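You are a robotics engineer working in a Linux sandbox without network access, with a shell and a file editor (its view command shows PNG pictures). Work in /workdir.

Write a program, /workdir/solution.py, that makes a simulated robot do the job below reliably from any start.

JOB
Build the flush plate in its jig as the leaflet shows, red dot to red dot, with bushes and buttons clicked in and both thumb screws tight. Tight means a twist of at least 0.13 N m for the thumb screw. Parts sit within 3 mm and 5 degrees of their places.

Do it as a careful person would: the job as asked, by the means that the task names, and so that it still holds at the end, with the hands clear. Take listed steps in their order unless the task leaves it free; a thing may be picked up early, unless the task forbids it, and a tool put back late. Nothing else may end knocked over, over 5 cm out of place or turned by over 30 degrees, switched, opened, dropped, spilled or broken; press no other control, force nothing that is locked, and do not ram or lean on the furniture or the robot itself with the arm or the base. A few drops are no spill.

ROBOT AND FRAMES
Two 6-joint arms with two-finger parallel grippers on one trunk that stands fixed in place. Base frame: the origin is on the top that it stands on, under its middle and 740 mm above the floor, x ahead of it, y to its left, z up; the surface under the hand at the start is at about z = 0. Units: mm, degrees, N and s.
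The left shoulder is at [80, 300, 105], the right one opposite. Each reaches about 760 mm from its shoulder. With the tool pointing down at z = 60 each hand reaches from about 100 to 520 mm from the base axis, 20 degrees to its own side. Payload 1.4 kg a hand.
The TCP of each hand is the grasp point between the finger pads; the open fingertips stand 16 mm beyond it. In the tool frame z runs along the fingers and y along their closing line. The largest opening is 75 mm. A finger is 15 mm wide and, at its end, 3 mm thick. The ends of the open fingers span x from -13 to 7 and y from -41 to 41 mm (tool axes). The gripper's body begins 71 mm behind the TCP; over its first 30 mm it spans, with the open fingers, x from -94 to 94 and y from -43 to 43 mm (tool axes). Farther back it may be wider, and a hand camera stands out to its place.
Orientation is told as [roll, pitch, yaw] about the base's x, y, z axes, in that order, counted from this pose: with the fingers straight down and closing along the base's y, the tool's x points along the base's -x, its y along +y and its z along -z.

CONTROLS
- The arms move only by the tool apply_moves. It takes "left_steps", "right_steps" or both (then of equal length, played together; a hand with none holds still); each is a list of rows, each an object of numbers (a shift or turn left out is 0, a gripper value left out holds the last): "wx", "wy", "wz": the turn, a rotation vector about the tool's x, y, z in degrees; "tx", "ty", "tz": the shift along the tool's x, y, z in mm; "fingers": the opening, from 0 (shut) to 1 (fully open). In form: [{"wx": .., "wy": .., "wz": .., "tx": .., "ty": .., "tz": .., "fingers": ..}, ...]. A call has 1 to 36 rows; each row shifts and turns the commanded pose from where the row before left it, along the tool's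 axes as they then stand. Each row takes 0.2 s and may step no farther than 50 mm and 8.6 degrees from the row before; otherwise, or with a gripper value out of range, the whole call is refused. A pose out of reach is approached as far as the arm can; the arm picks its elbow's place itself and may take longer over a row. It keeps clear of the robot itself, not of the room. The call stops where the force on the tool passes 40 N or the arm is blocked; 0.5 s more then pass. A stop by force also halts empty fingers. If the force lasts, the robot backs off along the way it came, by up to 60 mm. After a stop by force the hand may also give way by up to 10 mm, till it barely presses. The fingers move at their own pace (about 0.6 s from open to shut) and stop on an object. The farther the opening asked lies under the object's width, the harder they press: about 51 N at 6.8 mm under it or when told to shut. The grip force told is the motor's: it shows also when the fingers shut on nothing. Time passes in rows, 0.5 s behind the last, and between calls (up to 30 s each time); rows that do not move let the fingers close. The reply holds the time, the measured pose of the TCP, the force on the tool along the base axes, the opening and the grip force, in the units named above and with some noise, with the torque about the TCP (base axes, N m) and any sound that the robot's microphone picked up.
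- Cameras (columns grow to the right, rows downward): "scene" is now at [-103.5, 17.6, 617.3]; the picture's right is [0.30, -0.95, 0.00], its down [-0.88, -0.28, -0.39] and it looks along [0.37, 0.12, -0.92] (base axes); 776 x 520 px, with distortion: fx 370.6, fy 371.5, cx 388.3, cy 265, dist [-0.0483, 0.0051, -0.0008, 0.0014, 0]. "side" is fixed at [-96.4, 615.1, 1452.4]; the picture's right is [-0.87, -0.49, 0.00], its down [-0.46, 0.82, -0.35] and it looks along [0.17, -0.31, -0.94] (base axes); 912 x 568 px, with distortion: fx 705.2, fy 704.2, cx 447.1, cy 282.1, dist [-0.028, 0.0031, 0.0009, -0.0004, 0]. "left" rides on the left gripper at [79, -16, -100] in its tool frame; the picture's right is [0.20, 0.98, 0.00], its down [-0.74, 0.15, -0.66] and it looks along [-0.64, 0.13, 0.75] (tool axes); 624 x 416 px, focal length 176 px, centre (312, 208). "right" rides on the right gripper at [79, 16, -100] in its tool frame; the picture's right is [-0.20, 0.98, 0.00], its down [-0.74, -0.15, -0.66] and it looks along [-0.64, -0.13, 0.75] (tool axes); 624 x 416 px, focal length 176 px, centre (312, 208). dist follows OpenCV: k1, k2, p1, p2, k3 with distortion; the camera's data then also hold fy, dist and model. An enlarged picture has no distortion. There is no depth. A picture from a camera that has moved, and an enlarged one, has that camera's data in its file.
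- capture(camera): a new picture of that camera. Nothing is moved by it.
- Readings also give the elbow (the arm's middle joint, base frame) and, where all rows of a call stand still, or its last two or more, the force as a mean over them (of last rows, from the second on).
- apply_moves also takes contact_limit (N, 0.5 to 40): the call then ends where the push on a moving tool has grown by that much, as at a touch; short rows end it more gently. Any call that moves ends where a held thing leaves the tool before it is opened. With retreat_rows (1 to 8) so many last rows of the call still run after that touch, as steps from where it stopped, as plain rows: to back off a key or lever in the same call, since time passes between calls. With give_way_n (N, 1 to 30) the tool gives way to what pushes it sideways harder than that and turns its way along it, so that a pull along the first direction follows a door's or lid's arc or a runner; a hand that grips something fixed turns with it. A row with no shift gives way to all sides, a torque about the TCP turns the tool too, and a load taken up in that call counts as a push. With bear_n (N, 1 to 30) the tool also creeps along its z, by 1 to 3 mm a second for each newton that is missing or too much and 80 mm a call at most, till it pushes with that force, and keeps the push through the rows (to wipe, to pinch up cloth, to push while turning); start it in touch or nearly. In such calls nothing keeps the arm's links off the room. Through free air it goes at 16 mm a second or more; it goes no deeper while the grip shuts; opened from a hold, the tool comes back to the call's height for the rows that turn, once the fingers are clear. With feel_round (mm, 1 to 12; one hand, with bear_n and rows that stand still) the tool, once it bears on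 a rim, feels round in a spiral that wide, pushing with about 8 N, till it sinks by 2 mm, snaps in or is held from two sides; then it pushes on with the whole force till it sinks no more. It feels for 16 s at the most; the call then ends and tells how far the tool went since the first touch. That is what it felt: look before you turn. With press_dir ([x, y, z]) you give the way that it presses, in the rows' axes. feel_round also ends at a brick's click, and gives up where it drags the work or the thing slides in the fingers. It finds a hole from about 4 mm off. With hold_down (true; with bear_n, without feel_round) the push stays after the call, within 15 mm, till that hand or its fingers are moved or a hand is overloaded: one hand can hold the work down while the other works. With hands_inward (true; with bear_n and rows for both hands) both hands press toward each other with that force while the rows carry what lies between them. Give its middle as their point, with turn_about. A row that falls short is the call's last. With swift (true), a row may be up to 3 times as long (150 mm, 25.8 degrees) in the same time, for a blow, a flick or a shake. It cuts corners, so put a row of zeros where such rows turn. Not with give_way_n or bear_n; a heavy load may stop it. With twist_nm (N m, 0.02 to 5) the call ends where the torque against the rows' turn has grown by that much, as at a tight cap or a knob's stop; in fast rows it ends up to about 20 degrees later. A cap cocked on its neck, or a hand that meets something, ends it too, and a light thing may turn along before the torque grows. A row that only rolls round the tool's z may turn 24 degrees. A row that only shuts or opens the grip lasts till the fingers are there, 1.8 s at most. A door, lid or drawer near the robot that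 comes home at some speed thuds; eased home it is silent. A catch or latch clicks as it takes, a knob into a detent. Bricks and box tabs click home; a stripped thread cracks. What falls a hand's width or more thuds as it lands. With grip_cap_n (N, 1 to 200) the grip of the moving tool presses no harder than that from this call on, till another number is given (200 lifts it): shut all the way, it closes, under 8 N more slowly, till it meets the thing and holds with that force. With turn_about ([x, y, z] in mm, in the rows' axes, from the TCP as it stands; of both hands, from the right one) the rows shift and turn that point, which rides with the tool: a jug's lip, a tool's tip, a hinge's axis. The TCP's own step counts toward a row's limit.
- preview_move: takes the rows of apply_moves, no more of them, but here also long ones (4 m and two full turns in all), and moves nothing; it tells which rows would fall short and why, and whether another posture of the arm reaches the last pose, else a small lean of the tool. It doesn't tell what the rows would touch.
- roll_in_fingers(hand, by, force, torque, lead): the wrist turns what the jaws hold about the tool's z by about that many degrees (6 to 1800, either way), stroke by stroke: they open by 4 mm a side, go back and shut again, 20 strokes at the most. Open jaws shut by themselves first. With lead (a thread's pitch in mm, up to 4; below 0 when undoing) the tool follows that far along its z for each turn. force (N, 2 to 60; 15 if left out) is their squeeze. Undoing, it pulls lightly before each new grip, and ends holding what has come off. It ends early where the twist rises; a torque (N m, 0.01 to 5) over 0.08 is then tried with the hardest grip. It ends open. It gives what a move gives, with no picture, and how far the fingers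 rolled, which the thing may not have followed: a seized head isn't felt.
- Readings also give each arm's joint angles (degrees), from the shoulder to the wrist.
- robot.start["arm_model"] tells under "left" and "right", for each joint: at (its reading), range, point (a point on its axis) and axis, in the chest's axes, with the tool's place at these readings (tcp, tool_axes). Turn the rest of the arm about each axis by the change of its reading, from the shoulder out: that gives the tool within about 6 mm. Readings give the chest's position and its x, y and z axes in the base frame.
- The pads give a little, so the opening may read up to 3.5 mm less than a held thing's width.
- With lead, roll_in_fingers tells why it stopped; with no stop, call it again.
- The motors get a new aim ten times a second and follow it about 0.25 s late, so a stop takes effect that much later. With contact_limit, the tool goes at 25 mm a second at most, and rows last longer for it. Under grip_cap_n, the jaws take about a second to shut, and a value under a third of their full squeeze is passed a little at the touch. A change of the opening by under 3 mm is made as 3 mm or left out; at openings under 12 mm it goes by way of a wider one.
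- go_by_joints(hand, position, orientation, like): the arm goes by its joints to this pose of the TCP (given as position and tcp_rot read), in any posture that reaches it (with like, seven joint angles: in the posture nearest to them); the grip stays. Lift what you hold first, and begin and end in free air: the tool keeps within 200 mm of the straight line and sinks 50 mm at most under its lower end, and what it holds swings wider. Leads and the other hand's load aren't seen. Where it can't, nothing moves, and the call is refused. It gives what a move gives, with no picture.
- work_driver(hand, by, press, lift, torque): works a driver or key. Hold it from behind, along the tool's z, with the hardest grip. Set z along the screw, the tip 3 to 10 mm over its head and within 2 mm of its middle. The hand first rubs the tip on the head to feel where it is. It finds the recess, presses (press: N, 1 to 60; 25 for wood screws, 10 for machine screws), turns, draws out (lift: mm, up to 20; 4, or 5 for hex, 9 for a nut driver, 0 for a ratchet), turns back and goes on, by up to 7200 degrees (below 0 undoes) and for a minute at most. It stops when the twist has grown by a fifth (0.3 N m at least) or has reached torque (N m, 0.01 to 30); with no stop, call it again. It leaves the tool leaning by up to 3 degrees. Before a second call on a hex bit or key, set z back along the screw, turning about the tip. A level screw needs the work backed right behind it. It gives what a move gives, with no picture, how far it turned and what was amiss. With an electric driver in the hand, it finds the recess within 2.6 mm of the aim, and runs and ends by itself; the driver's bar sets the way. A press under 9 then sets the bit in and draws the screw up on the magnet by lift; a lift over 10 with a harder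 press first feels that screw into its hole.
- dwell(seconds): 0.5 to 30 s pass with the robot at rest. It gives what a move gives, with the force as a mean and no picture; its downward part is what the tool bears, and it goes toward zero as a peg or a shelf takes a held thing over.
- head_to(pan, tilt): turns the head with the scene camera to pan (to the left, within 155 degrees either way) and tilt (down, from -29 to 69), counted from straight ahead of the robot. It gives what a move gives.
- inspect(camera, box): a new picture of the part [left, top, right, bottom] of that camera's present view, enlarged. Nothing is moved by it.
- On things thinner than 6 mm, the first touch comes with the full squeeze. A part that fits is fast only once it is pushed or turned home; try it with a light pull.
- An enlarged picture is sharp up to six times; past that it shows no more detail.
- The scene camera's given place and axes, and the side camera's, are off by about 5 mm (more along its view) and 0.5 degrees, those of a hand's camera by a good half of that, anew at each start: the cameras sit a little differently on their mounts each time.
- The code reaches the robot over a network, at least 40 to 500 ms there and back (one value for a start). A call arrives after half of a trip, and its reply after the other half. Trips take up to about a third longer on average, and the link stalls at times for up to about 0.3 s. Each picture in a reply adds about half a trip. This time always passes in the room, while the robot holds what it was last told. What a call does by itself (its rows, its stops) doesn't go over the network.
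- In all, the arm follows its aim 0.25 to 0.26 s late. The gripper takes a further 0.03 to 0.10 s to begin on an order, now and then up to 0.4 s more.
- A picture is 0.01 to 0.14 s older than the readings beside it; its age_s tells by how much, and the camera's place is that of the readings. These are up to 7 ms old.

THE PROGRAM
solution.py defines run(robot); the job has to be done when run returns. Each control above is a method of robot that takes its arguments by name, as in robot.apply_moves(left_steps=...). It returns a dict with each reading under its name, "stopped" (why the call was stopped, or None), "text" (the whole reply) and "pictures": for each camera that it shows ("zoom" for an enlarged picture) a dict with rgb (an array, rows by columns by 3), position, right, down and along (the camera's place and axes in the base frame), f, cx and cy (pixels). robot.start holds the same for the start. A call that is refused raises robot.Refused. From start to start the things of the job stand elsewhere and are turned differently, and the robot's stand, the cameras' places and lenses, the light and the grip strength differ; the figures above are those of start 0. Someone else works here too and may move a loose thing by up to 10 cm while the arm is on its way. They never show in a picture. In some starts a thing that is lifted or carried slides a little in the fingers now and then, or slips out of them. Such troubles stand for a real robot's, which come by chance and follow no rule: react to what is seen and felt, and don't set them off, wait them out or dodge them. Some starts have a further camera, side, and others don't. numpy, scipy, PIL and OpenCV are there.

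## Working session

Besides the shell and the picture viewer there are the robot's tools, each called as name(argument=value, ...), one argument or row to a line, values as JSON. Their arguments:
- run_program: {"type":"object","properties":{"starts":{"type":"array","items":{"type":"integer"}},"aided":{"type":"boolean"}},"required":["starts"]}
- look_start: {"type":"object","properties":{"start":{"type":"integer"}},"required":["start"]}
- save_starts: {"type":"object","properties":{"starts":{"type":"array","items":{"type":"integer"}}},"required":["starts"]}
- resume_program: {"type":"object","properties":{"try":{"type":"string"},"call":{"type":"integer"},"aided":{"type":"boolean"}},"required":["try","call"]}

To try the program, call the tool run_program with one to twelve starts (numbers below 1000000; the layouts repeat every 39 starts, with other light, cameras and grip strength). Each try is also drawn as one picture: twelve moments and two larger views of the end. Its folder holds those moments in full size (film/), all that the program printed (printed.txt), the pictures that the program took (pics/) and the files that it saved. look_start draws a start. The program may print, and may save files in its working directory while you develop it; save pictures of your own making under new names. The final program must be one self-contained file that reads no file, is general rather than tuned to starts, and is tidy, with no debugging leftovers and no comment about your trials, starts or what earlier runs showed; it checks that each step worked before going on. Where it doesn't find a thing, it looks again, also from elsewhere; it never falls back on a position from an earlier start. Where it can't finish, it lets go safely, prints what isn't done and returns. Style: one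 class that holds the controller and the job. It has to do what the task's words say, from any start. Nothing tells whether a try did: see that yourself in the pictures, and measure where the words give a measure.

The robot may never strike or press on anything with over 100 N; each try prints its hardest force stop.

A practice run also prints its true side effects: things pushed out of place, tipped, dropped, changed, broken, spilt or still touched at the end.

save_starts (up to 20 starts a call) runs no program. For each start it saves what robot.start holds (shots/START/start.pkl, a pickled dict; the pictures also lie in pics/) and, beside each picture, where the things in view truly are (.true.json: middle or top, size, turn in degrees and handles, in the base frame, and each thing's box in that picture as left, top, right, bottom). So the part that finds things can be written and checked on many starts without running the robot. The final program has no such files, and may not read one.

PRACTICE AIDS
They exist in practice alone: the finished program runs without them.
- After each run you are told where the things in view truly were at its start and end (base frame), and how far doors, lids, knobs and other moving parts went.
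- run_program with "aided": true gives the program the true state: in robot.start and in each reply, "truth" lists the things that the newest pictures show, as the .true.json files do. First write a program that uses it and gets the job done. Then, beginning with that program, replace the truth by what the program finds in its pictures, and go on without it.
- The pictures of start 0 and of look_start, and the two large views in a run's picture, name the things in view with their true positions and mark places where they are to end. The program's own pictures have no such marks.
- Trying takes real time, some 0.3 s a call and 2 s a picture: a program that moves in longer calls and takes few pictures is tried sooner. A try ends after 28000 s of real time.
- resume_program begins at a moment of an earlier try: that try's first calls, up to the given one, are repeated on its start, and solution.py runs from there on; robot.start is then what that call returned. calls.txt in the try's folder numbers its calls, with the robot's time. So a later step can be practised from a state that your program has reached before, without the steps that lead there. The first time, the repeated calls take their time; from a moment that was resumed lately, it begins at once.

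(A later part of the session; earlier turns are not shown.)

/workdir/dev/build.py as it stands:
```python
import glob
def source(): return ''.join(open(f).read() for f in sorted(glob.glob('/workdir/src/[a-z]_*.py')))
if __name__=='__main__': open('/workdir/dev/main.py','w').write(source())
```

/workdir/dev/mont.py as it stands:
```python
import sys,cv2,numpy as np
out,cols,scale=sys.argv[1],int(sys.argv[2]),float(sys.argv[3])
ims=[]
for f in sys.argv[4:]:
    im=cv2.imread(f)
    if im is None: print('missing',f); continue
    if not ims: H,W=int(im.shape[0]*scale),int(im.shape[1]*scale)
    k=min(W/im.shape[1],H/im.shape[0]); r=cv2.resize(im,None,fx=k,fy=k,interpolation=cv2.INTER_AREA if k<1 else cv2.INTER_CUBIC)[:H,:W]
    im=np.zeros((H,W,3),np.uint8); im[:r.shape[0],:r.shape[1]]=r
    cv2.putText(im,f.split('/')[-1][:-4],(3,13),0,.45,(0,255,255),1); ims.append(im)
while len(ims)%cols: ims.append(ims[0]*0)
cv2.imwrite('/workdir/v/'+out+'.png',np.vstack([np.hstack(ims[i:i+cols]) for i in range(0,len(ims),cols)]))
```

```bash
cd /workdir/runs/043_start195 && awk -F'[][]' '{split($2,a," "); if (a[1]>=215 && a[1]<=260) print}' log.txt | grep -vE "apply" | cut -c1-230 | head -70; grep -n "green" log.txt | head -12 | cut -c1-230
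```

```text
[ 216  337.2] see l jig  OK sup 0.77 seen 0.66 chi 0.7 d [-0.3  0.  -0.8 -0.   0.1  0.1] [295.4 180.7  -0.1] tilt 0.1 yaw -89.9
[ 216  337.2] see l rack  OK sup 0.48 seen 1.01 chi 0.4 d [-0.8  0.6 -0.3 -0.   0.   0. ] [ 266.  -138.8    0.1] tilt 0.2 yaw -90.1
[ 216  337.2] see l frame  OK sup 0.69 seen 0.61 chi 0.7 d [ 0.1 -0.1  0.2  0.   0.   0.1] [295.3 180.   17.3] tilt 0.0 yaw -89.8
[ 217  337.2] see l blue rod  OK sup 0.97 seen 1.00 chi 2.5 d [-0.5  0.1  1.5  1.4 -0.9  4.1] [295.2 242.5  31.7] tilt 1.6 yaw -85.8
[ 217  337.2] DONE fit blue rod True [-0.4  0.1  0.3] tilt 1.7 yaw 4.1
[ 217  337.2] DUMP c217.pkl
[ 217  337.2] STEP fit green rod
[ 217  337.2] SHOVE green rod [ 225.4 -133.4   22.1] tilt 56.5 yaw 155.5 right cost 9.5 q [ 38. -23. 158.  22.  26. -79.] tilt 35 [167.9 -84.6  25.6] -> [188.7 -96.6  25.6]
[ 220  378.2] see r jig  OK sup 0.88 seen 0.57 chi 0.9 d [-1.2 -3.4  1.3 -0.3  0.3  0.3] [295.4 180.7  -0.1] tilt 0.1 yaw -89.9
[ 220  378.2] see r rack  OK sup 0.73 seen 0.72 chi 2.1 d [ 0.4  0.3 -0.9 -0.   0.2  0.1] [ 266.1 -139.1    0.1] tilt 0.1 yaw -90.0
[ 220  378.2] see r frame  OK sup 0.75 seen 0.90 chi 1.3 d [-0.4  0.3  0.  -0.1 -0.   0. ] [295.3 180.2  17.3] tilt 0.0 yaw -89.8
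[ 221  378.2] see r rack  OK sup 0.72 seen 0.72 chi 0.4 d [ 0.2 -0.1  0.  -0.   0.   0. ] [ 266.1 -139.2    0.1] tilt 0.1 yaw -90.0
[ 222  378.2] see r green rod  OK sup 0.73 seen 0.24 chi 6.6 d [-0.5  0.9 -3.2  0.3  1.8 -2. ] [ 226.1 -134.    22.3] tilt 58.2 yaw 154.9
[ 231  396.8] see r jig  OK sup 0.89 seen 0.72 chi 0.6 d [-0.5 -1.3  0.8  0.1  0.1  0.2] [295.3 180.8  -0.1] tilt 0.1 yaw -89.9
[ 231  396.8] see r rack  OK sup 0.77 seen 0.58 chi 9.2 d [ 0.1  9.4 -0.1 -0.   0.   2.8] [ 275.2 -139.     0.1] tilt 0.1 yaw -87.3
[ 231  396.8] see r frame  OK sup 0.73 seen 0.80 chi 0.7 d [ 0.   0.2 -0.3  0.  -0.1 -0. ] [295.3 180.3  17.3] tilt 0.1 yaw -89.8
[ 232  396.8] recognise 232 [ 236. -130.] green rod -> green rod [ 239.2 -130.6   23.4] tilt 57.5 yaw 160.0 green rod:0.60(0.64,1) green rod:0.58(0.67,-1) green rod:0.52(0.66,1)
[ 232  396.8] see r green rod  NO sup 0.00 seen 0.00 chi 0.0 d [0. 0. 0. 0. 0. 0.] [ 239.2 -130.6   23.4] tilt 57.5 yaw 160.0
[ 232  396.8] SHOVED None
[ 236  405.3] see s jig  OK sup 0.89 seen 0.86 chi 0.2 d [ 0.   0.1  0.2  0.   0.  -0. ] [295.3 180.8  -0.1] tilt 0.1 yaw -89.9
[ 236  405.3] see s rack  OK sup 0.92 seen 0.97 chi 0.1 d [ 0.1  0.   0.1  0.  -0.   0. ] [ 275.1 -139.     0.1] tilt 0.1 yaw -87.3
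[ 237  405.3] recognise 237 [ 236. -132.] green rod -> green rod [ 223.5 -126.1   38.8] tilt 179.5 yaw -176.5 green rod:0.59(0.67,-1) green rod:0.52(0.75,1) green rod:0.50(0.61,0)
[ 237  405.3] see s green rod  OK sup 0.50 seen 1.00 chi 0.1 d [-0.8 -0.4  1.5 -0.2  0.1 -0.1] [ 223.5 -126.1   38.8] tilt 179.3 yaw -176.4
[ 239  409.2] see s jig  OK sup 0.90 seen 0.85 chi 0.1 d [ 0.1 -0.1  0.1 -0.  -0.   0. ] [295.3 180.8  -0.1] tilt 0.1 yaw -89.9
[ 239  409.2] see s rack  OK sup 0.88 seen 0.96 chi 1.6 d [ 0.2  0.5  0.4 -0.  -0.   0.1] [ 275.3 -139.1    0.1] tilt 0.1 yaw -87.2
[ 241  412.5] see s jig  OK sup 0.83 seen 0.87 chi 0.3 d [ 0.   0.  -0.3  0.  -0.   0. ] [295.4 180.8  -0.1] tilt 0.1 yaw -89.9
[ 241  412.5] see s rack  OK sup 0.95 seen 0.96 chi 0.1 d [ 0.2  0.   0.1  0.   0.  -0. ] [ 275.3 -139.1    0.1] tilt 0.1 yaw -87.2
[ 241  412.5] PLAN green rod [ 223.5 -126.1   38.8] tilt 179.3 yaw -176.4 right cost 10.2 rise 6 w 6 q [ 88.  10. 130.  62. -39.  58.] tilt 44 via [130.   -1.6   7. ] tilt 80.0 yaw 90.0
[ 243  426.9] see r jig  OK sup 0.86 seen 0.61 chi 1.8 d [-0.3 -3.5 -0.2  0.1 -0.2  0.4] [295.3 180.7  -0.1] tilt 0.1 yaw -89.9
[ 243  426.9] see r rack  OK sup 0.80 seen 0.83 chi 0.8 d [ 0.1 -0.4  0.3  0.1 -0.  -0. ] [ 275.3 -139.1    0.1] tilt 0.1 yaw -87.2
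[ 243  426.9] see r frame  OK sup 0.78 seen 0.93 chi 0.2 d [-0.1  0.   0.1 -0.   0.   0. ] [295.4 180.2  17.3] tilt 0.0 yaw -89.8
[ 244  426.9] see r rack  OK sup 0.90 seen 0.83 chi 0.3 d [ 0.1 -0.1  0.   0.   0.   0. ] [ 275.3 -139.1    0.1] tilt 0.1 yaw -87.2
[ 245  426.9] see r green rod  OK sup 0.48 seen 1.00 chi 0.5 d [ 0.2 -0.3 -0.7  0.3 -0.2  2.3] [ 223.4 -126.2   38.9] tilt 179.6 yaw -178.7
[ 249  434.6] see r green rod  OK sup 0.47 seen 1.00 chi 0.5 d [ 0.5 -0.9 -0.1  0.2  0.2  0.6] [ 223.4 -126.2   38.9] tilt 179.6 yaw -179.3
[ 252  440.5] SETBACK put in a green rod : the fingers have not got hold of the green rod
[ 256  444.7] see r jig  OK sup 0.80 seen 0.75 chi 0.4 d [-0.5 -0.4  1.   0.   0.1  0. ] [295.4 180.7  -0.1] tilt 0.1 yaw -89.9
[ 256  444.7] see r rack  OK sup 0.88 seen 0.79 chi 0.3 d [-0.   0.1  0.1  0.   0.   0.1] [ 275.3 -139.1    0.1] tilt 0.1 yaw -87.2
[ 256  444.7] see r frame  OK sup 0.83 seen 0.86 chi 0.2 d [-0.1 -0.1  0.2 -0.   0.   0. ] [295.3 180.3  17.3] tilt 0.1 yaw -89.8
[ 257  444.7] recognise 257 [ 228. -126.] green rod -> green rod [ 226.4 -126.6   24.2] tilt 14.9 yaw 172.7 green rod:0.72(0.73,1) green rod:0.68(0.73,1) green rod:0.67(0.88,-1)
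[ 257  444.7] see r green rod  OK sup 0.78 seen 1.10 chi 12.0 d [-0.4 -0.1  6.2 -0.7 -2.2 12.8] [ 226.2 -126.3   24.3] tilt 12.7 yaw -174.1
[ 257  444.7] STEP fit green rod
[ 257  444.7] SETBACK put in a green rod : no grasp takes the green rod to its place
39:[  25   39.9] recognise 25 [ 226. -132.] green rod -> green rod [ 225.9 -133.    22.1] tilt 54.2 yaw 147.4 green rod:0.73(0.75,1) green rod:0.63(0.76,1) green rod:0.58(0.68,-1)
40:[  25   39.9] see s green rod  OK sup 0.89 seen 0.41 chi 0.9 d [-2.6 -1.1  7.  -7.   1.8 -2.8] [ 226.1 -131.2   22.3] tilt 56.5 yaw 155.8
303:[ 217  337.2] STEP fit green rod
304:[ 217  337.2] SHOVE green rod [ 225.4 -133.4   22.1] tilt 56.5 yaw 155.5 right cost 9.5 q [ 38. -23. 158.  22.  26. -79.] tilt 35 [167.9 -84.6  25.6] -> [188.7 -96.6  25.6]
311:[ 222  378.2] see r green rod  OK sup 0.73 seen 0.24 chi 6.6 d [-0.5  0.9 -3.2  0.3  1.8 -2. ] [ 226.1 -134.    22.3] tilt 58.2 yaw 154.9
322:[ 232  396.8] recognise 232 [ 236. -130.] green rod -> green rod [ 239.2 -130.6   23.4] tilt 57.5 yaw 160.0 green rod:0.60(0.64,1) green rod:0.58(0.67,-1) green rod:0.52(0.66,1)
323:[ 232  396.8] see r green rod  NO sup 0.00 seen 0.00 chi 0.0 d [0. 0. 0. 0. 0. 0.] [ 239.2 -130.6   23.4] tilt 57.5 yaw 160.0
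329:[ 237  405.3] recognise 237 [ 236. -132.] green rod -> green rod [ 223.5 -126.1   38.8] tilt 179.5 yaw -176.5 green rod:0.59(0.67,-1) green rod:0.52(0.75,1) green rod:0.50(0.61,0)
330:[ 237  405.3] see s green rod  OK sup 0.50 seen 1.00 chi 0.1 d [-0.8 -0.4  1.5 -0.2  0.1 -0.1] [ 223.5 -126.1   38.8] tilt 179.3 yaw -176.4
335:[ 241  412.5] PLAN green rod [ 223.5 -126.1   38.8] tilt 179.3 yaw -176.4 right cost 10.2 rise 6 w 6 q [ 88.  10. 130.  62. -39.  58.] tilt 44 via [130.   -1.6   7. ] tilt 80.0 yaw 90.0
341:[ 245  426.9] see r green rod  OK sup 0.48 seen 1.00 chi 0.5 d [ 0.2 -0.3 -0.7  0.3 -0.2  2.3] [ 223.4 -126.2   38.9] tilt 179.6 yaw -178.7
344:[ 249  434.6] see r green rod  OK sup 0.47 seen 1.00 chi 0.5 d [ 0.5 -0.9 -0.1  0.2  0.2  0.6] [ 223.4 -126.2   38.9] tilt 179.6 yaw -179.3
```

```bash
cd /workdir/runs/043_start195 && ls o | sed -n 1,400p | tr '\n' ' ' | cut -c1-900; echo; ls pics | sed -n 1,40p | tr '\n' ' '; python3 /workdir/dev/mont.py out 3 1.0 o/0025.jpg o/0222.jpg o/0232.jpg o/0237.jpg o/0245.jpg o/0257.jpg; ls /workdir/v/out.png v/out.png
```

```text
0002.jpg 0003.jpg 0004.jpg 0005.jpg 0006.jpg 0008.jpg 0010.jpg 0014.jpg 0015.jpg 0017.jpg 0019.jpg 0021.jpg 0022.jpg 0023.jpg 0024.jpg 0025.jpg 0026.jpg 0027.jpg 0028.jpg 0029.jpg 0031.jpg 0033.jpg 0037.jpg 0039.jpg 0041.jpg 0045.jpg 0047.jpg 0049.jpg 0051.jpg 0052.jpg 0054.jpg 0055.jpg 0059.jpg 0063.jpg 0065.jpg 0066.jpg 0069.jpg 0076.jpg 0077.jpg 0079.jpg 0080.jpg 0084.jpg 0089.jpg 0091.jpg 0092.jpg 0096.jpg 0114.jpg 0115.jpg 0119.jpg 0121.jpg 0123.jpg 0125.jpg 0126.jpg 0127.jpg 0131.jpg 0135.jpg 0137.jpg 0138.jpg 0140.jpg 0145.jpg 0150.jpg 0168.jpg 0169.jpg 0171.jpg 0172.jpg 0173.jpg 0177.jpg 0181.jpg 0183.jpg 0191.jpg 0192.jpg 0193.jpg 0197.jpg 0202.jpg 0204.jpg 0205.jpg 0207.jpg 0216.jpg 0217.jpg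 0220.jpg 0221.jpg 0222.jpg 0231.jpg 0232.jpg 0236.jpg 0237.jpg 0239.jpg 0241.jpg 0243.jpg 0244.jpg 0245.jpg 0249.jpg 0256.jpg 0257.jpg 0261.jpg 0262.jpg 0264.jpg 0265.jpg 0266.jpg 0270.jpg 

000_left.json 000_left.png 000_right.json 000_right.png 000_scene.json 000_scene.png 000_side.json 000_side.png 002_scene.json 002_scene.png 003_zoom.json 003_zoom.png 004_zoom.json 004_zoom.png 005_zoom.json 005_zoom.png 007_zoom.json 007_zoom.png 009_scene.json 009_scene.png 012_scene.json 012_scene.png 017_scene.json 017_scene.png 018_zoom.json 018_zoom.png 021_scene.json 021_scene.png 024_scene.json 024_scene.png 026_scene.json 026_scene.png 027_zoom.json 027_zoom.png 028_zoom.json 028_zoom.png 029_zoom.json 029_zoom.png 030_zoom.json 030_zoom.png /workdir/v/out.pngls: cannot access 'v/out.png': No such file or directory
```

View /workdir/v/out.png

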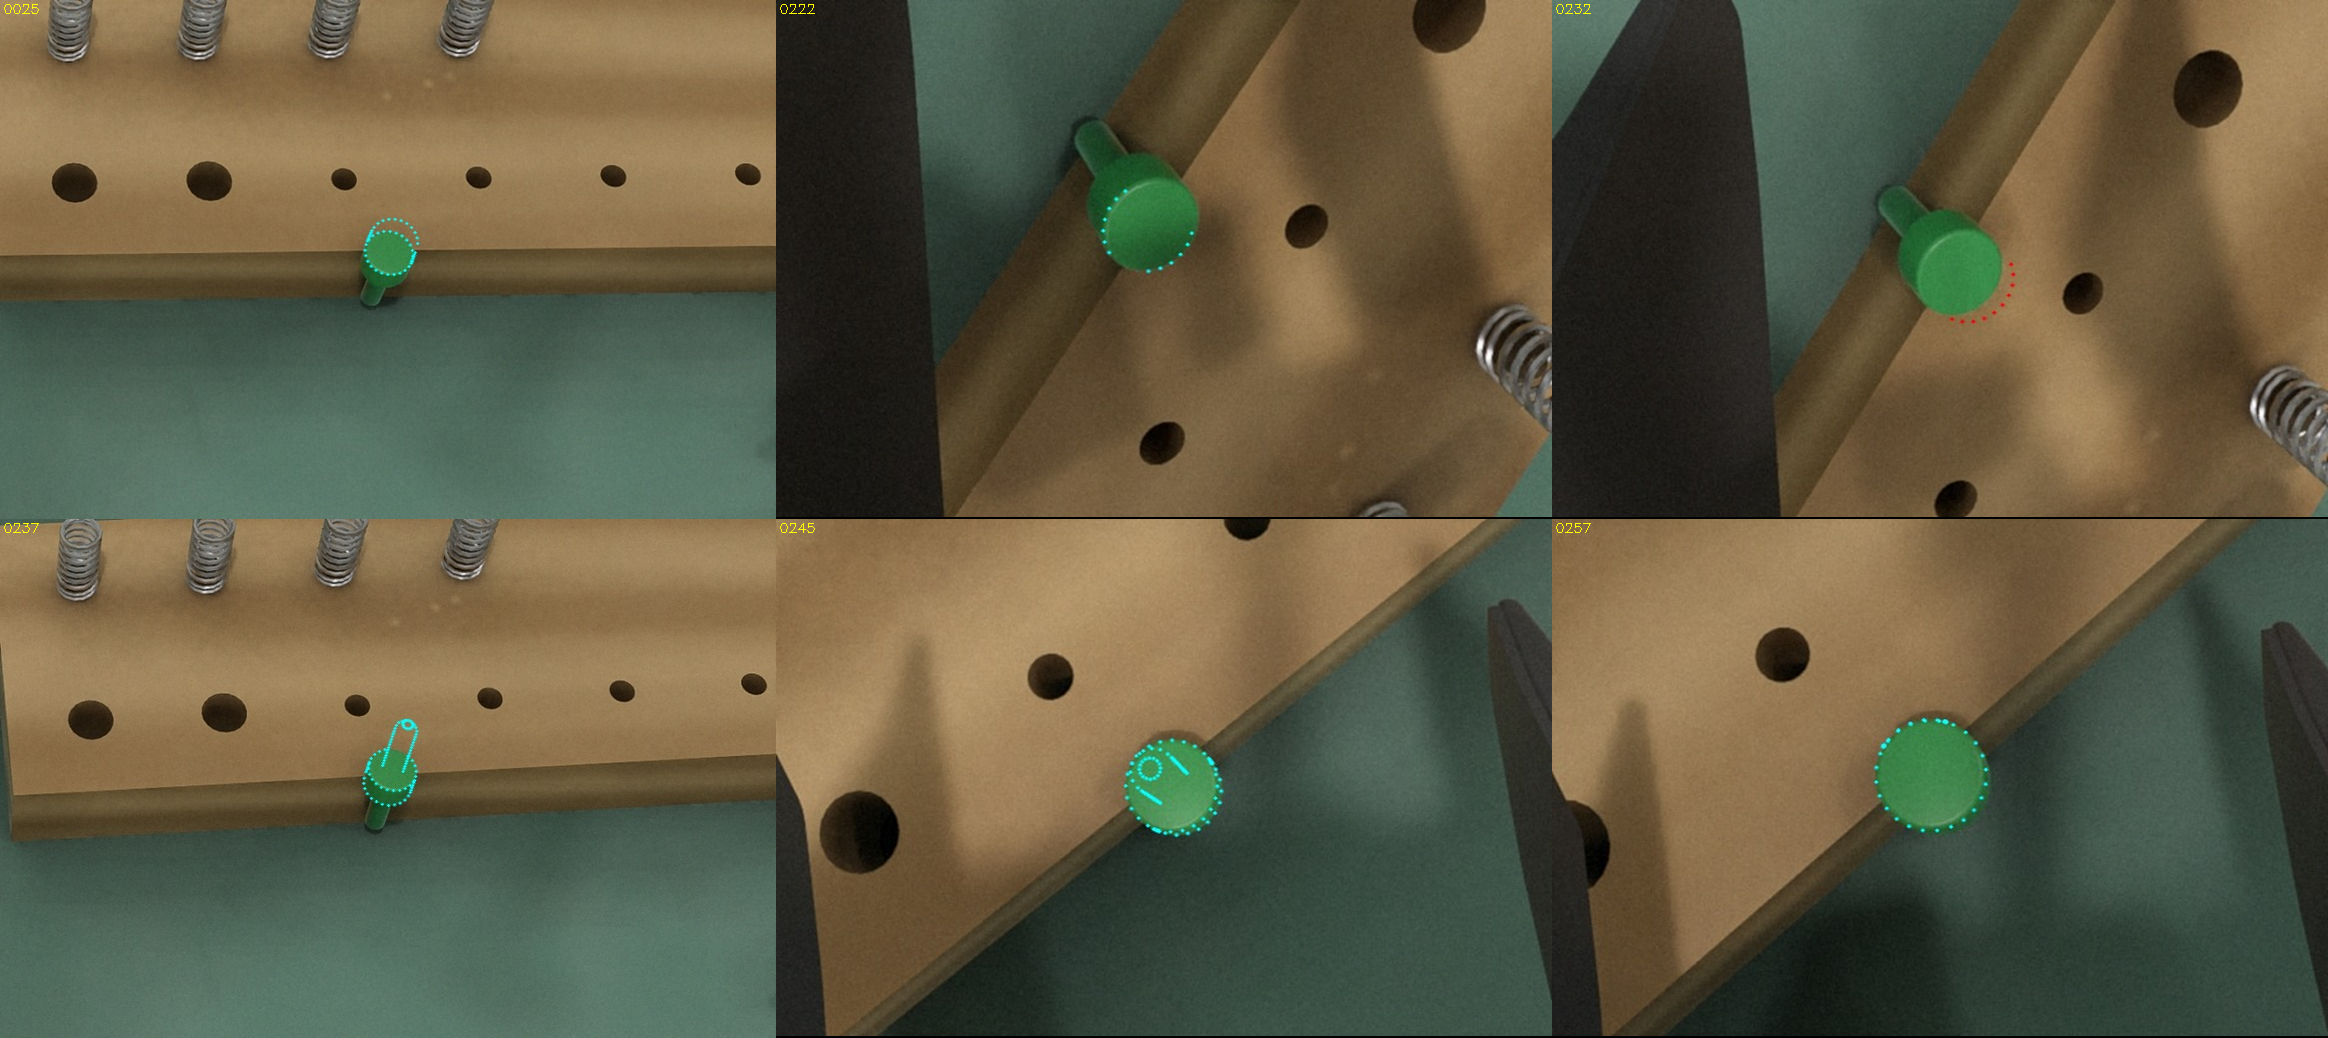

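```bash
cd /workdir && cat dev/hooks.py | cut -c1-200; cat dev/replay.py | cut -c1-200
```

```text
import sys, os, pickle, time, traceback, functools, json
sys.path.insert(0,'/workdir/dev')
import build, types
M=types.ModuleType('main'); sys.modules['main']=M
SRC=build.source().replace('                if merit > kind.merit','                NOTE(merit,name,score,T[2,2])\n                if merit > kind.merit'); M.NOTE=lambda *a:N['merits'].append(a); open
from main import *
STEPS=[s for g in LEAFLET for s in g]
cv2.setNumThreads(1)
np.set_printoptions(precision=1,suppress=True,linewidth=200)
LOG=open('log.txt','w'); REC=open('rec.pkl','wb'); N=dict(calls=0,pic=0); CUR=[None]
def log(*a):
    b=CUR[0]; print(f"[{N['calls']:4d} {b.reply['clock'] if b else 0:6.1f}]",*a,file=LOG,flush=True)
class Spy:
    def __init__(s,robot): s._r=robot; s.start=robot.start; s.Refused=robot.Refused
    def __getattr__(s,k):
        f=getattr(s._r,k)
        def g(**kw):
            if N['calls']>N.get('limit',1400): raise KeyError('too many calls')
            N['calls']+=1; r=f(**kw)
            if 'truth' in r: N['truth']=r['truth']
            pickle.dump((k,kw,{a:({c:{x:y for x,y in p.items() if x!='rgb'} for c,p in v.items()} if a=='pictures' else v) for a,v in r.items() if a not in('text','arm_model')}),REC); REC.flush()
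            if k=='preview_move':
                if 'every row' not in r['text']: log('  PREVIEW',r['text'][:120])
            elif k not in('capture','inspect','head_to'):
                h=kw.get('hand') or('left' if 'left_steps' in kw else 'right')
                extra={a:b for a,b in r.items() if a not in s.start and a not in('truth',) and 'joints allow' not in a and 'mean force' not in a}
                opts={a:b for a,b in kw.items() if not a.endswith('_steps') and a not in('hand','press_dir')}
                rows=kw.get(h+'_steps',[])
                log(' ',k[:5],h[0],len(rows),opts or '',f"f={rows[0]['fingers']*75:.0f}" if rows and 'fingers' in rows[0] else '','->',np.array(r[h+'_position']),'F',np.array(r[h+'_force']),'w',r[h+'_
            return r
        return g
_view_of=M.view_of
def view_of2(pic,cam,cast):
    v=_view_of(pic,cam,cast); N['pic']+=1; v.n=N['calls']; v.im=pic['rgb'][:,:,::-1].copy(); return v
M.view_of=view_of2
def overlay(view,model,T,colour,blk=()):
    for u in project(view,carry(T,visible_edges(view,model,T,blk)[:,:3])): cv2.circle(view.im,tuple(np.round(u*16).astype(int)),14,colour,-1,cv2.LINE_AA,4)
    os.makedirs('o',exist_ok=True); cv2.imwrite(f'o/{view.n:04d}.jpg',view.im,[1,92])
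def short(T): 
    return f"{T[:3,3]} tilt {np.degrees(np.arccos(np.clip(T[2,2],-1,1))):.1f} yaw {np.degrees(np.arctan2(T[1,0],T[0,0])) if abs(T[2,2])>.7 else np.degrees(np.arctan2(T[1,2],T[0,2])):.1f}"
def wrap(name):
    def deco(post):
        f=getattr(Builder,name)
        @functools.wraps(f)
        def g(self,*a,**k): return post(f,self,*a,**k)
        setattr(Builder,name,g)
    return deco
@wrap('__init__')
def _(f,self,robot): CUR[0]=None; f(self,robot); CUR[0]=self
@wrap('match')
def _(f,self,view,thing,*a,**k):
    if not hasattr(thing,'hand'): thing.hand=None
    r=f(self,view,thing,*a,**k); N['fit']=r; N.setdefault('fits',[]).append(r); r.eye=view.eye.copy(); return r
@wrap('observe')
def _(f,self,view,thing,*a,**k):
    N['fits']=[]; r=f(self,view,thing,*a,**k); fit=N['fits'][0]
    if len(N['fits'])>1 and (N['fit'].support>fit.support+.08 or fit.x@fit.x>40): log('SLID',thing.name,f'{fit.support:.2f} chi {fit.x@fit.x:.0f} -> {N["fit"].support:.2f}'); fit=N['fit']
    view.eye=fit.eye
    overlay(view,thing.kind.model,fit.T,(255,255,0) if r else (0,0,255),self.blockers(view,thing,fit.T)); view.eye=self.eye(view)
    log('see',view.camera[0],thing.name,'held' if thing.hand else '','OK' if r else 'NO',f'sup {fit.support:.2f} seen {fit.seen:.2f} chi {fit.x@fit.x:.1f} d',fit.x@fit.basis,short(self.where(thing)))
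    return r
@wrap('recognise')
def _(f,self,view,hint,names):
    N['merits']=[]; r=f(self,view,hint,names); log('recognise',view.n,hint[:2],names[0],'->',r[0],short(r[1]) if r[0] else '',' '.join(f'{n}:{m:.2f}({a:.2f},{z:.0f})' for m,n,a,z in sorted(N['merits']
@wrap('take')
def _(f,self,p):
    thing=p.thing; T=thing.T@p.grasp
    log('PLAN',thing.name,short(thing.T),p.hand,f'cost {p.cost:.1f} rise {p.rise:.0f} w {p.width} q',self.posture(p.hand,T).round(),'tilt',round(np.degrees(np.arccos(-T[2,2]))),'via '+short(p.stop[1])
@wrap('shove')
def _(f,self,p):
    thing=p.thing; log('SHOVE',thing.name,short(thing.T),p.hand,f'cost {p.cost:.1f} q',self.posture(p.hand,p.start).round(),'tilt',round(np.degrees(np.arccos(-p.start[2,2]))),p.start[:3,3],'->',p.end[
def dump(b,name):
    d={k:v for k,v in b.__dict__.items() if k not in('robot','heights','reply','things','jig','rack','frame','plate','lenses','stages')}
    d['stages']=[[(st.thing.block if st.thing else None,st.fast) for st in g] for g in b.stages]
    d['things']=[{k:(v.block if k=='base' and v else v) for k,v in t.__dict__.items() if k!='kind'} for t in b.things]
    d['lenses']={c:SimpleNamespace(**{k:x for k,x in v.__dict__.items() if k not in('tone','classes','im')}) for c,v in b.lenses.items()}
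    d['reply']={k:v for k,v in b.reply.items() if k not in('pictures','arm_model')}
    import gzip; pickle.dump(d,gzip.open(name,'wb',1))
def restore(b,name):
    import gzip; d=pickle.load(gzip.open(name))
    for t,e in zip(b.things,d.pop('things')):
        t.__dict__.update(e)
        if t.base is not None: t.base=b.things[t.base if isinstance(t.base,int) else t.base.block]
    for g,e in zip(b.stages,d.pop('stages',[])):
        for st,(k,f) in zip(g,e): st.thing,st.fast=None if k is None else b.things[k],f
    if 'root' not in d:
        P=d.pop('P'); blocks=d.pop('blocks'); b.root=dict(ROOT)
        for k,u in blocks.items():
            for l,v in blocks.items(): b.P[b.blocks[k],b.blocks[l]]=P[u,v]
        for h in HANDS: r=b.blocks['root',h]; b.P[r]=0; b.P[:,r]=0; b.P[r,r]=np.eye(6)*1e-6
    b.__dict__.update(d)
def maps(b,name):
    b.map_heights(); h=b.heights[1][::5,::5]
    im=np.dstack([b.not_green*90+(b.room<1)*80,b.green*110+b.table*40,np.clip(h*5.,0,255)+(h>0)*60]).clip(0,255).astype(np.uint8)
    cv2.imwrite(name,im.transpose(1,0,2)[::-1,::-1])
def blank(start=0):
    st=pickle.load(open(f'/workdir/shots/{start}/start.pkl','rb'))
    return Builder(SimpleNamespace(start=st))
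def load_pic(f):
    d=json.load(open(f[:-4]+'.json')); d['rgb']=cv2.imread(f)[:,:,::-1].copy(); return d
def resumed(robot,pkl):
    """Builder restored from a dump; the resumed robot.start supplies the readings."""
    st=pickle.load(open('/workdir/shots/0/start.pkl','rb'))
    spy=Spy(robot); real=spy.start; spy.start=st; b=Builder(spy); spy.start=real
    restore(b,'/workdir/runs/'+pkl)
    if 'left_position' in real: b.reply=real
    N['calls']=b.__dict__.get('ncalls',0)
    return b
_dump=dump
def dump(b,name): b.ncalls=N['calls']; _dump(b,name); log('DUMP',name)
def rel(b,thing,base,place):
    T=inv(base.T@place)@b.where(thing); return f"{T[:3,3]} tilt {np.degrees(np.arccos(min(1,T[2,2]))):.1f} yaw {np.degrees(np.arctan2(T[1,0],T[0,0])):.1f}"
def guard(f):
    def run(robot):
        try: f(robot)
        except Exception as e: print(repr(e)[:100]); log('CRASH',traceback.format_exc()[-700:]); dump(CUR[0],'crash.pkl')
        print('cpu',round(time.process_time()),'calls',N['calls'])
    return run
@wrap('sink')
def _(f,self,hand,T,early):
    a=self.tool(hand)[:3,3]-T[:3,3]; r=f(self,hand,T,early); log('SINK',self.held(hand).name,r,'from',a,'to',self.tool(hand)[:3,3]-T[:3,3],'early',early); return r
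@wrap('aim')
def _(f,self,hand,base,place):
    r=f(self,hand,base,place); t=self.held(hand)
    if 'truth' in N and base is not self.jig:
        L=N['truth'] if isinstance(N['truth'],list) else N['truth']['things']
        for u in L: N[u['name']]=np.array(u['centre'])
        u=min(L,key=lambda u:norm(u['centre']-self.middle(t))+100*(t.name.split()[-1] not in u['name']))
        e=self.middle(t)-self.middle(base)-(u['centre']-N['back frame' if base is self.frame else 'face plate'])
        ray=self.middle(t)-(self.tool(hand)@self.brackets[hand])[:3,3]; ray/=norm(ray)
        log('TRUTH',t.name,hand[0],'est-true',e,f'deep {e@ray:.1f} side {norm(e-ray*(e@ray)):.1f}','tilt',u['tilt'],short(self.where(t)).split('tilt')[1][:5])
    return r
def note(task,trouble):
    log('SETBACK',task,':',trouble); N['setbacks']=N.get('setbacks',0)+1
    if N['setbacks']>N.get('most',6): raise KeyError('too many setbacks')
Builder.note=staticmethod(note)
def job(name):
    @wrap(name)
    def _(f,self,*a):
        log('STEP',name,a[0].name if a else ''); f(self,*a)
        log('DONE',name,*((a[0].name,a[0].fast,rel(self,a[0].thing,a[0].base,a[0].place)) if a else ('lost',[t.name for t in self.lost()])))
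        dump(self,f"c{N['calls']}.pkl")
for name in('survey','fit','click','tighten','review'): job(name)
@wrap('sits')
def _(f,self,hand,step):
    r=f(self,hand,step)
    if not r: log('SITS',step.name,r,rel(self,step.thing,step.base,step.place))
    return r
def full(robot):
    b=Builder(Spy(robot)); b.work()
@wrap('follow')
def _(f,self,hand,waypoints,*a,**k):
    q0=self.joints(hand); l0=self.lead[hand].copy(); r=f(self,hand,waypoints,*a,**k)
    pickle.dump(('follow',dict(hand=hand,q0=q0,l0=l0,goal=waypoints[-1],q1=self.joints(hand),l1=self.lead[hand].copy(),n=N['calls'],prev=waypoints[-2] if len(waypoints)>1 else q0),{}),REC); return r
NAMES={'back frame':'frame','face plate':'plate','blue push rod':'blue rod','green push rod':'green rod','guide bush':'bush','thumb screw':'screw'}
def survey_only(robot):
    b=Builder(Spy(robot)); b.survey(); dump(b,'survey.pkl'); print('lost',[t.name for t in b.lost()])
import sys; sys.path.insert(0,'/workdir/dev')
from hooks import *
import glob
def records(run):
    F=open(f'/workdir/runs/{run}/rec.pkl','rb'); out=[]
    while True:
        try: e=pickle.load(F)
        except Exception: return out
        if e[0]!='follow': out.append(e)
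def pictures(run,first=0):
    """call number -> (reply, picture, camera)"""
    R=records(run); files=[f for f in sorted(glob.glob(f'/workdir/runs/{run}/pics/*.png'),key=lambda f:int(f.split('/')[-1].split('_')[0])) if '/000_' not in f]
    out={}; reply=None; k=0
    for n,(name,kw,r) in enumerate(R,first+1):
        if 'left_position' in r and name not in('capture','inspect'): reply=r
        if name in('capture','inspect'):
            p=list(r['pictures'].values())[0]
            for j in range(k,min(k+3,len(files))):
                js=json.load(open(files[j][:-4]+'.json'))
                if abs(js['f']-p['f'])<.2 and abs(js['cx']-p['cx'])<.2 and norm(np.array(js['position'])-p['position'])<.3:
                    out[n]=(reply,files[j],kw['camera'],p); k=j+1; break
    return out
def dumps(run): return {int(f.split('/c')[-1][:-4]):f for f in sorted(glob.glob(f'/workdir/runs/{run}/c[0-9]*.pkl'),key=lambda f:int(f.split('/c')[-1][:-4]))}
def view_at(b,P,n):
    reply,f,cam,p=P[n]; b.reply=reply; p=dict(p); p['rgb']=cv2.imread(f)[:,:,::-1].copy()
    v=M.view_of(p,cam,b.casts[cam]); v.n=n
    for h in HANDS: b.forget_slack(h)
    v.eye=b.eye(v); return v
```

```bash
cd /workdir && cat src/d_vision.py; cat src/b_robot.py
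```

```text
# Pictures

# Typical logarithms of red over green and of blue over green.
COLOURS = dict(table=(-0.3, -0.13), grey=(-0.01, -0.03), wood=(0.17, -0.38), orange=(0.68, -0.78),
               red=(1.1, 0.0), blue=(-0.55, 0.45), green=(-0.72, -0.52))


def chroma_of(rgb):
    level = np.log(cv2.GaussianBlur(rgb.astype(np.float32), (0, 0), 0.8) + 8)
    return level[..., ::2] - level[..., 1:2]


def colour_cast(rgb):
    """How a camera tints its pictures, judged by the table."""
    off = (chroma_of(rgb) - COLOURS["table"]).reshape(-1, 2)
    cast = np.zeros(2)
    for _ in range(3):
        near = off[norm(off - cast, axis=1) < 0.13]
        cast = np.median(near, axis=0) if len(near) > 2000 else cast
    return cast


def view_of(picture, camera, cast):
    """A picture with its lens, its given pose, its tones for edges and its colour classes."""
    u, _, vt = np.linalg.svd(np.c_[picture["right"], picture["down"], picture["along"]])
    rgb = picture["rgb"]
    mix = np.array([(0.3, 0.45, 0.25), (1.2, -1.2, 0), (0.5, 0.5, -1)], np.float32)
    hues = (np.array(list(COLOURS.values())) + cast).astype(np.float32)
    return SimpleNamespace(
        camera=camera, given=pose(picture["position"], u @ vt), size=np.array(rgb.shape[1::-1]),
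        focus=np.array([picture["f"], picture.get("fy", picture["f"])]),
        centre=np.array([picture["cx"], picture["cy"]]) - 0.5, radial=picture.get("dist", (0, 0))[:2],
        tone=cv2.GaussianBlur(rgb.astype(np.float32), (0, 0), 0.6) @ mix.T,
        classes=(chroma_of(rgb) @ hues.T - (hues * hues).sum(1) / 2).argmax(2))


def coloured(view, colour):
    return view.classes == list(COLOURS).index(colour)


def project(view, points):
    """Pixel coordinates of points in the base frame."""
    local = (points - view.eye[:3, 3]) @ view.eye[:3, :3]
    ray = np.clip(local[..., :2] / np.maximum(local[..., 2:], 1e-3), -20, 20)
    square = np.minimum((ray * ray).sum(-1, keepdims=True), 4)
    return view.centre + view.focus * ray * (1 + view.radial[0] * square + view.radial[1] * square ** 2)


def sample(image, pixels):
    pixels = pixels.astype(np.float32)
    return cv2.remap(np.asarray(image, np.float32), pixels[..., 0], pixels[..., 1], cv2.INTER_LINEAR)


def fill(image, points, value, margin=0):
    """Paints the convex hull of points (in pixels), widened by the margin."""
    outline = cv2.convexHull(np.round(points * 16).astype(np.int32))
    cv2.fillConvexPoly(image, outline, value, cv2.LINE_8, 4)
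    if margin:
        cv2.polylines(image, [outline], True, value, round(2 * margin), cv2.LINE_8, 4)


def paint(mask, view, solid, margin):
    """Marks the pixels that show a solid, of which a part may lie behind the camera."""
    depth = (solid - view.eye[:3, 3]) @ view.eye[:3, Z] - 15
    front, behind = solid[depth > 0], solid[depth <= 0]
    share = depth[depth > 0, None] / (depth[depth > 0, None] - depth[depth <= 0])
    cut = front[:, None] + share[..., None] * (behind - front[:, None])
    if len(front):
        fill(mask, project(view, np.vstack([front, *cut])), 1, margin)


def level_grid(xs, ys, z):
    return np.stack(np.broadcast_arrays(xs[None], ys[:, None], z), -1).astype(float)


def visible_edges(view, model, T, blockers):
    edges = model.edges
    eye = (inv(T) @ view.eye)[:3, 3]
    one, other = (((eye - edges[:, :3]) * edges[:, n:n + 3]).sum(1) > 0 for n in (6, 9))
    pixels = project(view, carry(T, edges[:, :3]))
    inside = ((pixels > 5) & (pixels < view.size - 6)).all(1)
    edges = edges[((one != other) | (one & (edges[:, 12] > 0))) & inside]
    edges = edges[~hidden(edges[:, :3], eye, model.hulls)]
    return edges[~hidden(carry(T, edges[:, :3]), view.eye[:3, 3], blockers)]


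def edge_slopes(view, edges, T):
    """Each edge's pixel, its normal there, and how far a twist of the model moves it."""
    points = carry(T, edges[:, :3])
    pixels = project(view, points)
    along = project(view, points + 0.1 * edges[:, 3:6] @ T[:3, :3].T) - pixels
    across = along[:, ::-1] * (1, -1) / (norm(along, axis=1)[:, None] + 1e-9)
    slope = 100 * ((project(view, points + 0.01 * T[:3, :3].T[:, None]) - pixels) * across).sum(2).T
    return pixels, across, np.c_[slope, np.radians(np.cross(edges[:, :3], slope))]


def edge_peaks(view, pixels, across, span):
    """The strength (0 to 1) and exact offset of the picture's edges along each normal."""
    line = pixels[:, None] + np.arange(-span - 2, span + 3)[:, None] * across[:, None]
    line = np.clip(line, 1.5, view.size - 2.5)
    strips = [sample(view.tone, line + n * across[:, None, ::-1] * (1, -1)) for n in (-1.5, 0, 1.5)]
    tone = sum(strips) / 3
    aslant = norm(strips[2] - strips[0], axis=2)[:, 1:-1] / 3
    step = np.maximum(norm(tone[:, 2:] - tone[:, :-2], axis=2) / 2 - 0.7 * aslant, 0)
    before, here, after = step[:, :-2], step[:, 1:-1], step[:, 2:]
    peak = (here > before) & (here >= after)
    offset = np.where(peak, (before - after) / np.minimum(2 * (before + after) - 4 * here, -1e-9), 0)
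    contrast = (here / (tone[:, 2:-2, 0] + 12)) ** 2
    return peak * contrast / (contrast + 0.025 ** 2), np.arange(-span, span + 1) + offset


def search_edges(view, edges, T, basis, reach):
    """Tries random twists, ever finer, for the one that puts most edges on the picture's."""
    random = np.random.default_rng(0)
    edges = edges[random.permutation(len(edges))[:400]]
    pixels, across, slopes = edge_slopes(view, edges, T)
    slopes = slopes @ basis.T
    bounds = np.eye(6) + (basis / reach) @ (basis / reach).T
    scatter = cholesky(inv(bounds))
    spread = np.sqrt(((slopes @ scatter) ** 2).sum(1).mean())
    span, blur = int(np.clip(3.5 * spread, 6, 110)), max(1.0, spread / 4)
    strength = edge_peaks(view, pixels, across, span)[0]
    weight = edges[:, 13] / edges[:, 13].sum()
    tries = np.vstack([np.zeros(6), random.normal(size=(1500, 6)) @ scatter.T])
    while True:
        soft = np.minimum(gaussian_filter1d(strength, blur, mode="constant") * blur * 2.5, 1)
        at = np.clip(np.rint(tries @ slopes.T).astype(int) + span, 0, 2 * span)
        score = soft[np.arange(len(edges)), at] @ weight - 0.004 * (tries @ bounds * tries).sum(1)
        best = tries[np.argsort(-score)[:12]]
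        if blur <= 1:
            return best[0]
        scatter = cholesky(inv(slopes.T @ slopes * 6 / len(slopes) / blur ** 2 + 4 * bounds))
        tries = np.vstack([best, np.repeat(best, 50, 0) + random.normal(size=(600, 6)) @ scatter.T])
        blur = max(1.0, blur * 0.75)


def fit_edges(view, model, start, doubt, blockers, reach):
    """Fits a model to a picture, from a pose whose twist has the covariance doubt.

    The twist found (x) and its covariance are in units of the rows of basis;
    support is the share of the visible edges that the picture bears out.
    """
    basis = cholesky(doubt).T
    fit = SimpleNamespace(T=start, basis=basis, x=np.zeros(6), covariance=np.eye(6), support=0.0, seen=0.0)
    edges = visible_edges(view, model, start, blockers)
    if len(edges) < 12:
        return fit
    swivel = min(np.degrees(reach / model.radius), 12)
    x = search_edges(view, edges, start, basis, np.repeat([reach, swivel], 3))
    edges = visible_edges(view, model, start @ from_twist(x @ basis), blockers)
    if len(edges) < 12:
        return fit
    for width in (3.0, 2.0, 1.4, 1.0):
        pixels, across, slopes = edge_slopes(view, edges, start @ from_twist(x @ basis))
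        slopes = slopes @ basis.T
        strength, offsets = edge_peaks(view, pixels, across, 7)
        change = np.zeros(6)
        for _ in range(4):
            likely = strength * np.exp(-0.5 * ((offsets - (slopes @ change)[:, None]) / width) ** 2)
            miss = offsets[np.arange(len(edges)), likely.argmax(1)]
            weight = likely.max(1) * edges[:, 13]
            gain = slopes.T * weight * min(1, 60 / len(edges)) / (0.6 * width) ** 2
            information = gain @ slopes + np.eye(6)
            change = np.linalg.solve(information, gain @ miss - x)
        x = x + change
    fit.T, fit.x, fit.covariance = start @ from_twist(x @ basis), x, inv(information)
    fit.support = weight.sum() / edges[:, 13].sum()
    fit.seen = edges[:, 13].sum() / max(visible_edges(view, model, fit.T, ())[:, 13].sum(), 1)
    return fit


def match_outline(view, evidence, kind, rests, around):
    """Slides the model's outline over the evidence (+1 for, -1 against), seen from above.

    Each rest is a pose at the origin; the best few are given, shifted to where
    they fit, with their scores (1 at most).
    """
    model = kind.model
    cell = max(0.7, model.radius / 36)
    half, slide = int(1.7 * model.radius / cell) + 6, int((0.8 * model.radius + 8) / cell) + 1
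    steps = np.arange(-half - slide, half + slide + 1) * cell
    patch = sample(evidence, project(view, level_grid(around[0] + steps, around[1] + steps, around[2])))
    ray = view.eye[:3, 3] - around
    rim = cv2.getStructuringElement(cv2.MORPH_ELLIPSE, (9, 9))
    found = []

    def shadow(corners):
        return (corners[:, :2] - np.outer(corners[:, Z] - around[Z], ray[:2] / ray[Z])) / cell + half

    for rest in rests:
        inside = np.zeros((2 * half + 1,) * 2, np.uint8)
        for solid in model.solids:
            fill(inside, shadow(carry(rest, solid)), 1)
        outside = cv2.dilate(inside, rim) - inside
        if kind.mirror is not None and rest[Z, Z] < 0.5 and rest[:3, Z] @ ray > 0:
            fill(inside, shadow(carry(rest, kind.mirror)), 0)
        template = (inside / inside.sum() - outside / outside.sum()) / 2
        _, score, _, at = cv2.minMaxLoc(cv2.matchTemplate(patch, template.astype(np.float32), cv2.TM_CCORR))
        found.append((score, shift(*(around[:2] + (np.array(at) - slide) * cell)) @ rest))
    found.sort(key=lambda entry: -entry[0])
    attitudes = {round(T[Z, Z]): (score, T) for score, T in found[:2:-1]}
    return [(score, T) for score, T in found[:3] + list(attitudes.values()) if score > max(0.2, found[0][0] - 0.15)]


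# The robot

HANDS = ("left", "right")
OTHER = {"left": "right", "right": "left"}
SIDE = {"left": 1, "right": -1}
BASE = {hand: np.array([60.0, 300.0 * side, 105.0]) for hand, side in SIDE.items()}
ROOT = {hand: shift(*place) for hand, place in BASE.items()}
DOWN = about(Y, 180)
TOOL = DOWN @ shift(44, 0, 166.2)
# Each joint: its place in the link before it, its axis, and its angle at zero.
JOINTS = (((0, 0, 0), Z, 0), ((20, 0, 0), Y, 0), ((0, 0, 264), Y, -90),
          ((245, 0, 60), Y, -90), ((0, 0, -74), X, 0), ((0, 0, 0), Z, 0))
LIMITS = np.array([(-146, 146), (-88, 118), (28, 175), (-84, 84), (-86, 86), (-118, 118)], float)
# The posture in which the tool's position is read best.
HOME = np.array([0, 18, 90, 72, 0, 0], float)
# How far each joint trails its command through friction, and its stiffness in N mm a degree.
DRAG = np.array([0.13, 0.3, 0.25, 0.27, 0.32, 0.3])
STIFFNESS = np.repeat([1400.0, 175.0], 3)
MAST = np.array([(0, 0, 0), (-155, 0, 600)], float)
FULL_OPENING = 75.0
FINGER_TIP = 14.3
# A finger's sections: z, the x of its slanted back, and the y of its two faces.
FINGER = ((FINGER_TIP, -5.1, 0.1, 2.9), (-2.1, -19, 0.1, 5.45), (-13.8, -29.7, 0.9, 7.6),
          (-36.1, -49.5, 2.2, 16.7), (-68, -82, 3.5, 26))
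PALM = box(-94, 12, -48, 48, -130, -68)
# Balls (x, y, z, radius) that enclose the open hand, its camera and the wrist.
HAND_BALLS = np.array([(5, 44, -5, 15), (5, -44, -5, 15), (-9, 46, -57, 29), (-9, -46, -57, 29),
                       (-66, 29, -76, 42), (-66, -29, -76, 42), (-10, 0, -95, 46),
                       (82, -17, -116, 26), (-48, 0, -168, 50)], float)
# The radii of balls along the arm, from the wrist to the shoulder.
ARM_RADII = (45, 42, 42, 50, 55, 45, 40, 40)


def nearer_hand(point):
    return "left" if point[Y] > 0 else "right"


def reach_to(points):
    """How far the points lie from the nearer arm's axis."""
    return np.min([norm(points[..., :2] - BASE[hand][:2], axis=-1) for hand in HANDS], 0)


def raised(hand, poses, height):
    """Tool poses raised by so much; close to the arm's own base they also draw away from it."""
    away = poses[..., :2, 3] - BASE[hand][:2]
    reach = norm(away, axis=-1)
    share = np.clip(1.2 * (height - 25), 0, np.maximum(160 - reach, 0)) / reach
    return shift(share * away[..., X], share * away[..., Y], height) @ poses


def frames_of(root, joints):
    """The poses of the six links and of the tool of the arm at the root, for one posture or many."""
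    T, frames = root, []
    for n, (place, axis, zero) in enumerate(JOINTS):
        T = T @ shift(*place) @ about(axis, joints[..., n] + zero)
        frames.append(T)
    return frames + [T @ TOOL]


def joints_for(root, tool):
    """The elbow-up posture for a tool pose (or poses); NaN where it is too far."""
    wrist = inv(root) @ tool @ inv(TOOL)
    x, y, z = np.moveaxis(wrist[..., :3, 3], -1, 0)
    swing = np.degrees(np.arctan2(y, x))
    R = about(Z, -swing) @ wrist
    pitch = np.arctan2(R[..., 0, 2], R[..., 2, 2])
    out, up = np.hypot(x, y) - 20 + 74 * np.sin(pitch), z + 74 * np.cos(pitch)
    span = np.hypot(out, up)
    cosine = (264 ** 2 + span ** 2 - 245 ** 2 - 60 ** 2) / (2 * 264 * span)
    lean = np.arctan2(out, up) - np.arccos(np.where(np.abs(cosine) < 1, cosine, np.nan))
    forearm = np.arctan2(264 * np.cos(lean) - up, out - 264 * np.sin(lean)) + np.arctan2(60, 245)
    rest = (lean, forearm - lean + np.pi / 2, pitch - forearm + np.pi / 2,
            -np.arcsin(np.clip(R[..., 1, 2], -1, 1)), np.arctan2(R[..., 1, 0], R[..., 1, 1]))
    return np.stack([swing, *np.degrees(rest)], -1)


def swings_of(frames, T):
    """The twist in the frame T for one degree of each joint, by columns."""
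    return np.array([adjoint(inv(T) @ frame)[:, 3 + axis] for frame, (_, axis, _) in zip(frames, JOINTS)]).T


def rows_of(twists):
    """The rows for these steps of a tool, split where they are too long."""
    rows = []
    for twist in twists:
        parts = int(max(norm(twist[:3]) / 49.5, norm(twist[3:]) / 8.55)) + 1
        rows += [dict(zip(("tx", "ty", "tz", "wx", "wy", "wz"), (twist / parts).tolist())) for _ in range(parts)]
    return rows


def pressing(hand, joints, force):
    """The posture to aim for, so that the soft joints push the tool straight down with that force."""
    frames = frames_of(ROOT[hand], joints)
    levers = [np.cross(frame[..., :3, axis], (frames[6] - frame)[..., :3, 3])[..., Z]
              for frame, (_, axis, _) in zip(frames, JOINTS)]
    return joints - force * np.stack(levers, -1) / STIFFNESS


def finger_lines(side, opening):
    """A finger's corners, by section from the tip back, by back or front edge, by face."""
    return np.array([[[(x, side * (opening / 2 + y), z) for y in (inner, outer)] for x in (back, 6.3)]
                     for z, back, inner, outer in FINGER])


def fingers_of(opening):
    """The solids of both fingers, those at the tips first."""
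    return [finger_lines(side, opening)[n:n + 2].reshape(-1, 3) for n in range(4) for side in (1, -1)]


def camera_housing(hand):
    return box(50, 108, -16 * SIDE[hand] - 22, -16 * SIDE[hand] + 22, -135, -85)


@cache
def finger_points(opening):
    """Points that cover the outlines and outer faces of both fingers, closest together at the tips."""
    points = []
    for side, face in product((1, -1), (0, 0.5, 1)):
        lines = finger_lines(side, opening)
        outline = lines[:, :, 0] * (1 - face) + lines[:, :, 1] * face
        points.append(np.linspace(*outline[0], 5))
        for n in range(2 if face == 0.5 else 0, 4):
            for back, front in np.linspace(outline[n], outline[n + 1], (7, 5, 7, 8)[n])[1:]:
                points.append(np.linspace(back, front, (5, 7, 5, 2)[n] if face == 1 else 2))
    return np.vstack(points)


def pushers_for(opening, rolls, lift, height):
    """Tool poses in which the fingers, so far off the floor, push along x on a thing that begins at the origin."""
    turns = np.array([about(Y, slant) @ about(X, lean) @ DOWN @ about(Z, roll)
                      for slant, lean, roll in product(range(-60, 61, 6), range(-60, 61, 10), rolls)])
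    turns = turns[turns[:, Z, Z] < -0.45]
    points = carry(turns, finger_points(opening))
    lowest = points[..., Z].min(1)
    section = np.where(points[..., Z:] < lowest[:, None, None] + max(height - lift, 4), points, np.nan)
    low, high = np.nanmin(section, 1), np.nanmax(section, 1)
    return shift(-high[:, X], -(low + high)[:, Y] / 2, lift - lowest) @ turns


def body_points(hand):
    """Points that cover the edges of the palm and of the camera's housing."""
    return model_of([PALM, camera_housing(hand)], step=14).edges[:, :3]


def balls_of(hand, frames, opening=FULL_OPENING, load=()):
    """The centres and radii of balls that enclose the hand with its load, the forearm and the upper arm."""
    shoulder, elbow, wrist = (frame[..., None, :3, 3] for frame in frames[1:4])
    share = np.linspace(0, 1, 5)[:, None]
    balls = np.vstack([HAND_BALLS * (1, SIDE[hand], 1, 1), *[(*point, 12) for point in load]])
    balls[:4, Y] -= np.sign(balls[:4, Y]) * (FULL_OPENING - opening) / 2
    centres = carry(frames[6], balls[:, :3]), wrist + share * (elbow - wrist), elbow + share[1:4] * (shoulder - elbow)
    return np.concatenate(centres, -2), np.r_[balls[:, 3], ARM_RADII]


def arm_solids(hand, joints):
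    """Solids that generously cover an arm without its fingers."""
    frames = frames_of(ROOT[hand], joints)
    shoulder, elbow, wrist, hub = (frame[:3, 3] for frame in frames[1:5])
    foot = BASE[hand] * (1, 1, 0)
    return [box(-38, 38, -103, 103, 0, 4) + foot, lathe([(46, 0), (50, 125)], *foot[:2], 12),
            capsule(shoulder, elbow, 48), capsule(elbow, elbow + 0.25 * (wrist - elbow), 66),
            capsule(elbow, wrist, 52), capsule(wrist, hub, 50),
            carry(frames[6], box(-100, 15, -60, 60, -170, -64)), carry(frames[6], camera_housing(hand))]


def own_clearance(frames, centres, radii):
    """How far the hand keeps from its own upper arm and both arms' bases, and the whole arm from the mast."""
    n = -len(ARM_RADII)
    beyond = np.array([np.abs(centres[..., :n, :] - (46.5, y, 0)) - (19, 65, 55) for y in (-300, 300)])
    base = norm(np.maximum(beyond, 0), axis=-1).min(0) - 29.5
    upper_arm = from_segment(centres[..., :n, :], *(f[..., None, :3, 3] for f in frames[1:3])) - 36
    foot = from_segment(centres, np.array([0, 0, -20.0]), np.array([0, 0, 41.0])) - 51
    mast = np.minimum(from_segment(centres, *MAST) - 30, foot)
    return np.minimum((np.minimum(base, upper_arm) - radii[:n]).min(-1), (mast - radii).min(-1))
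```

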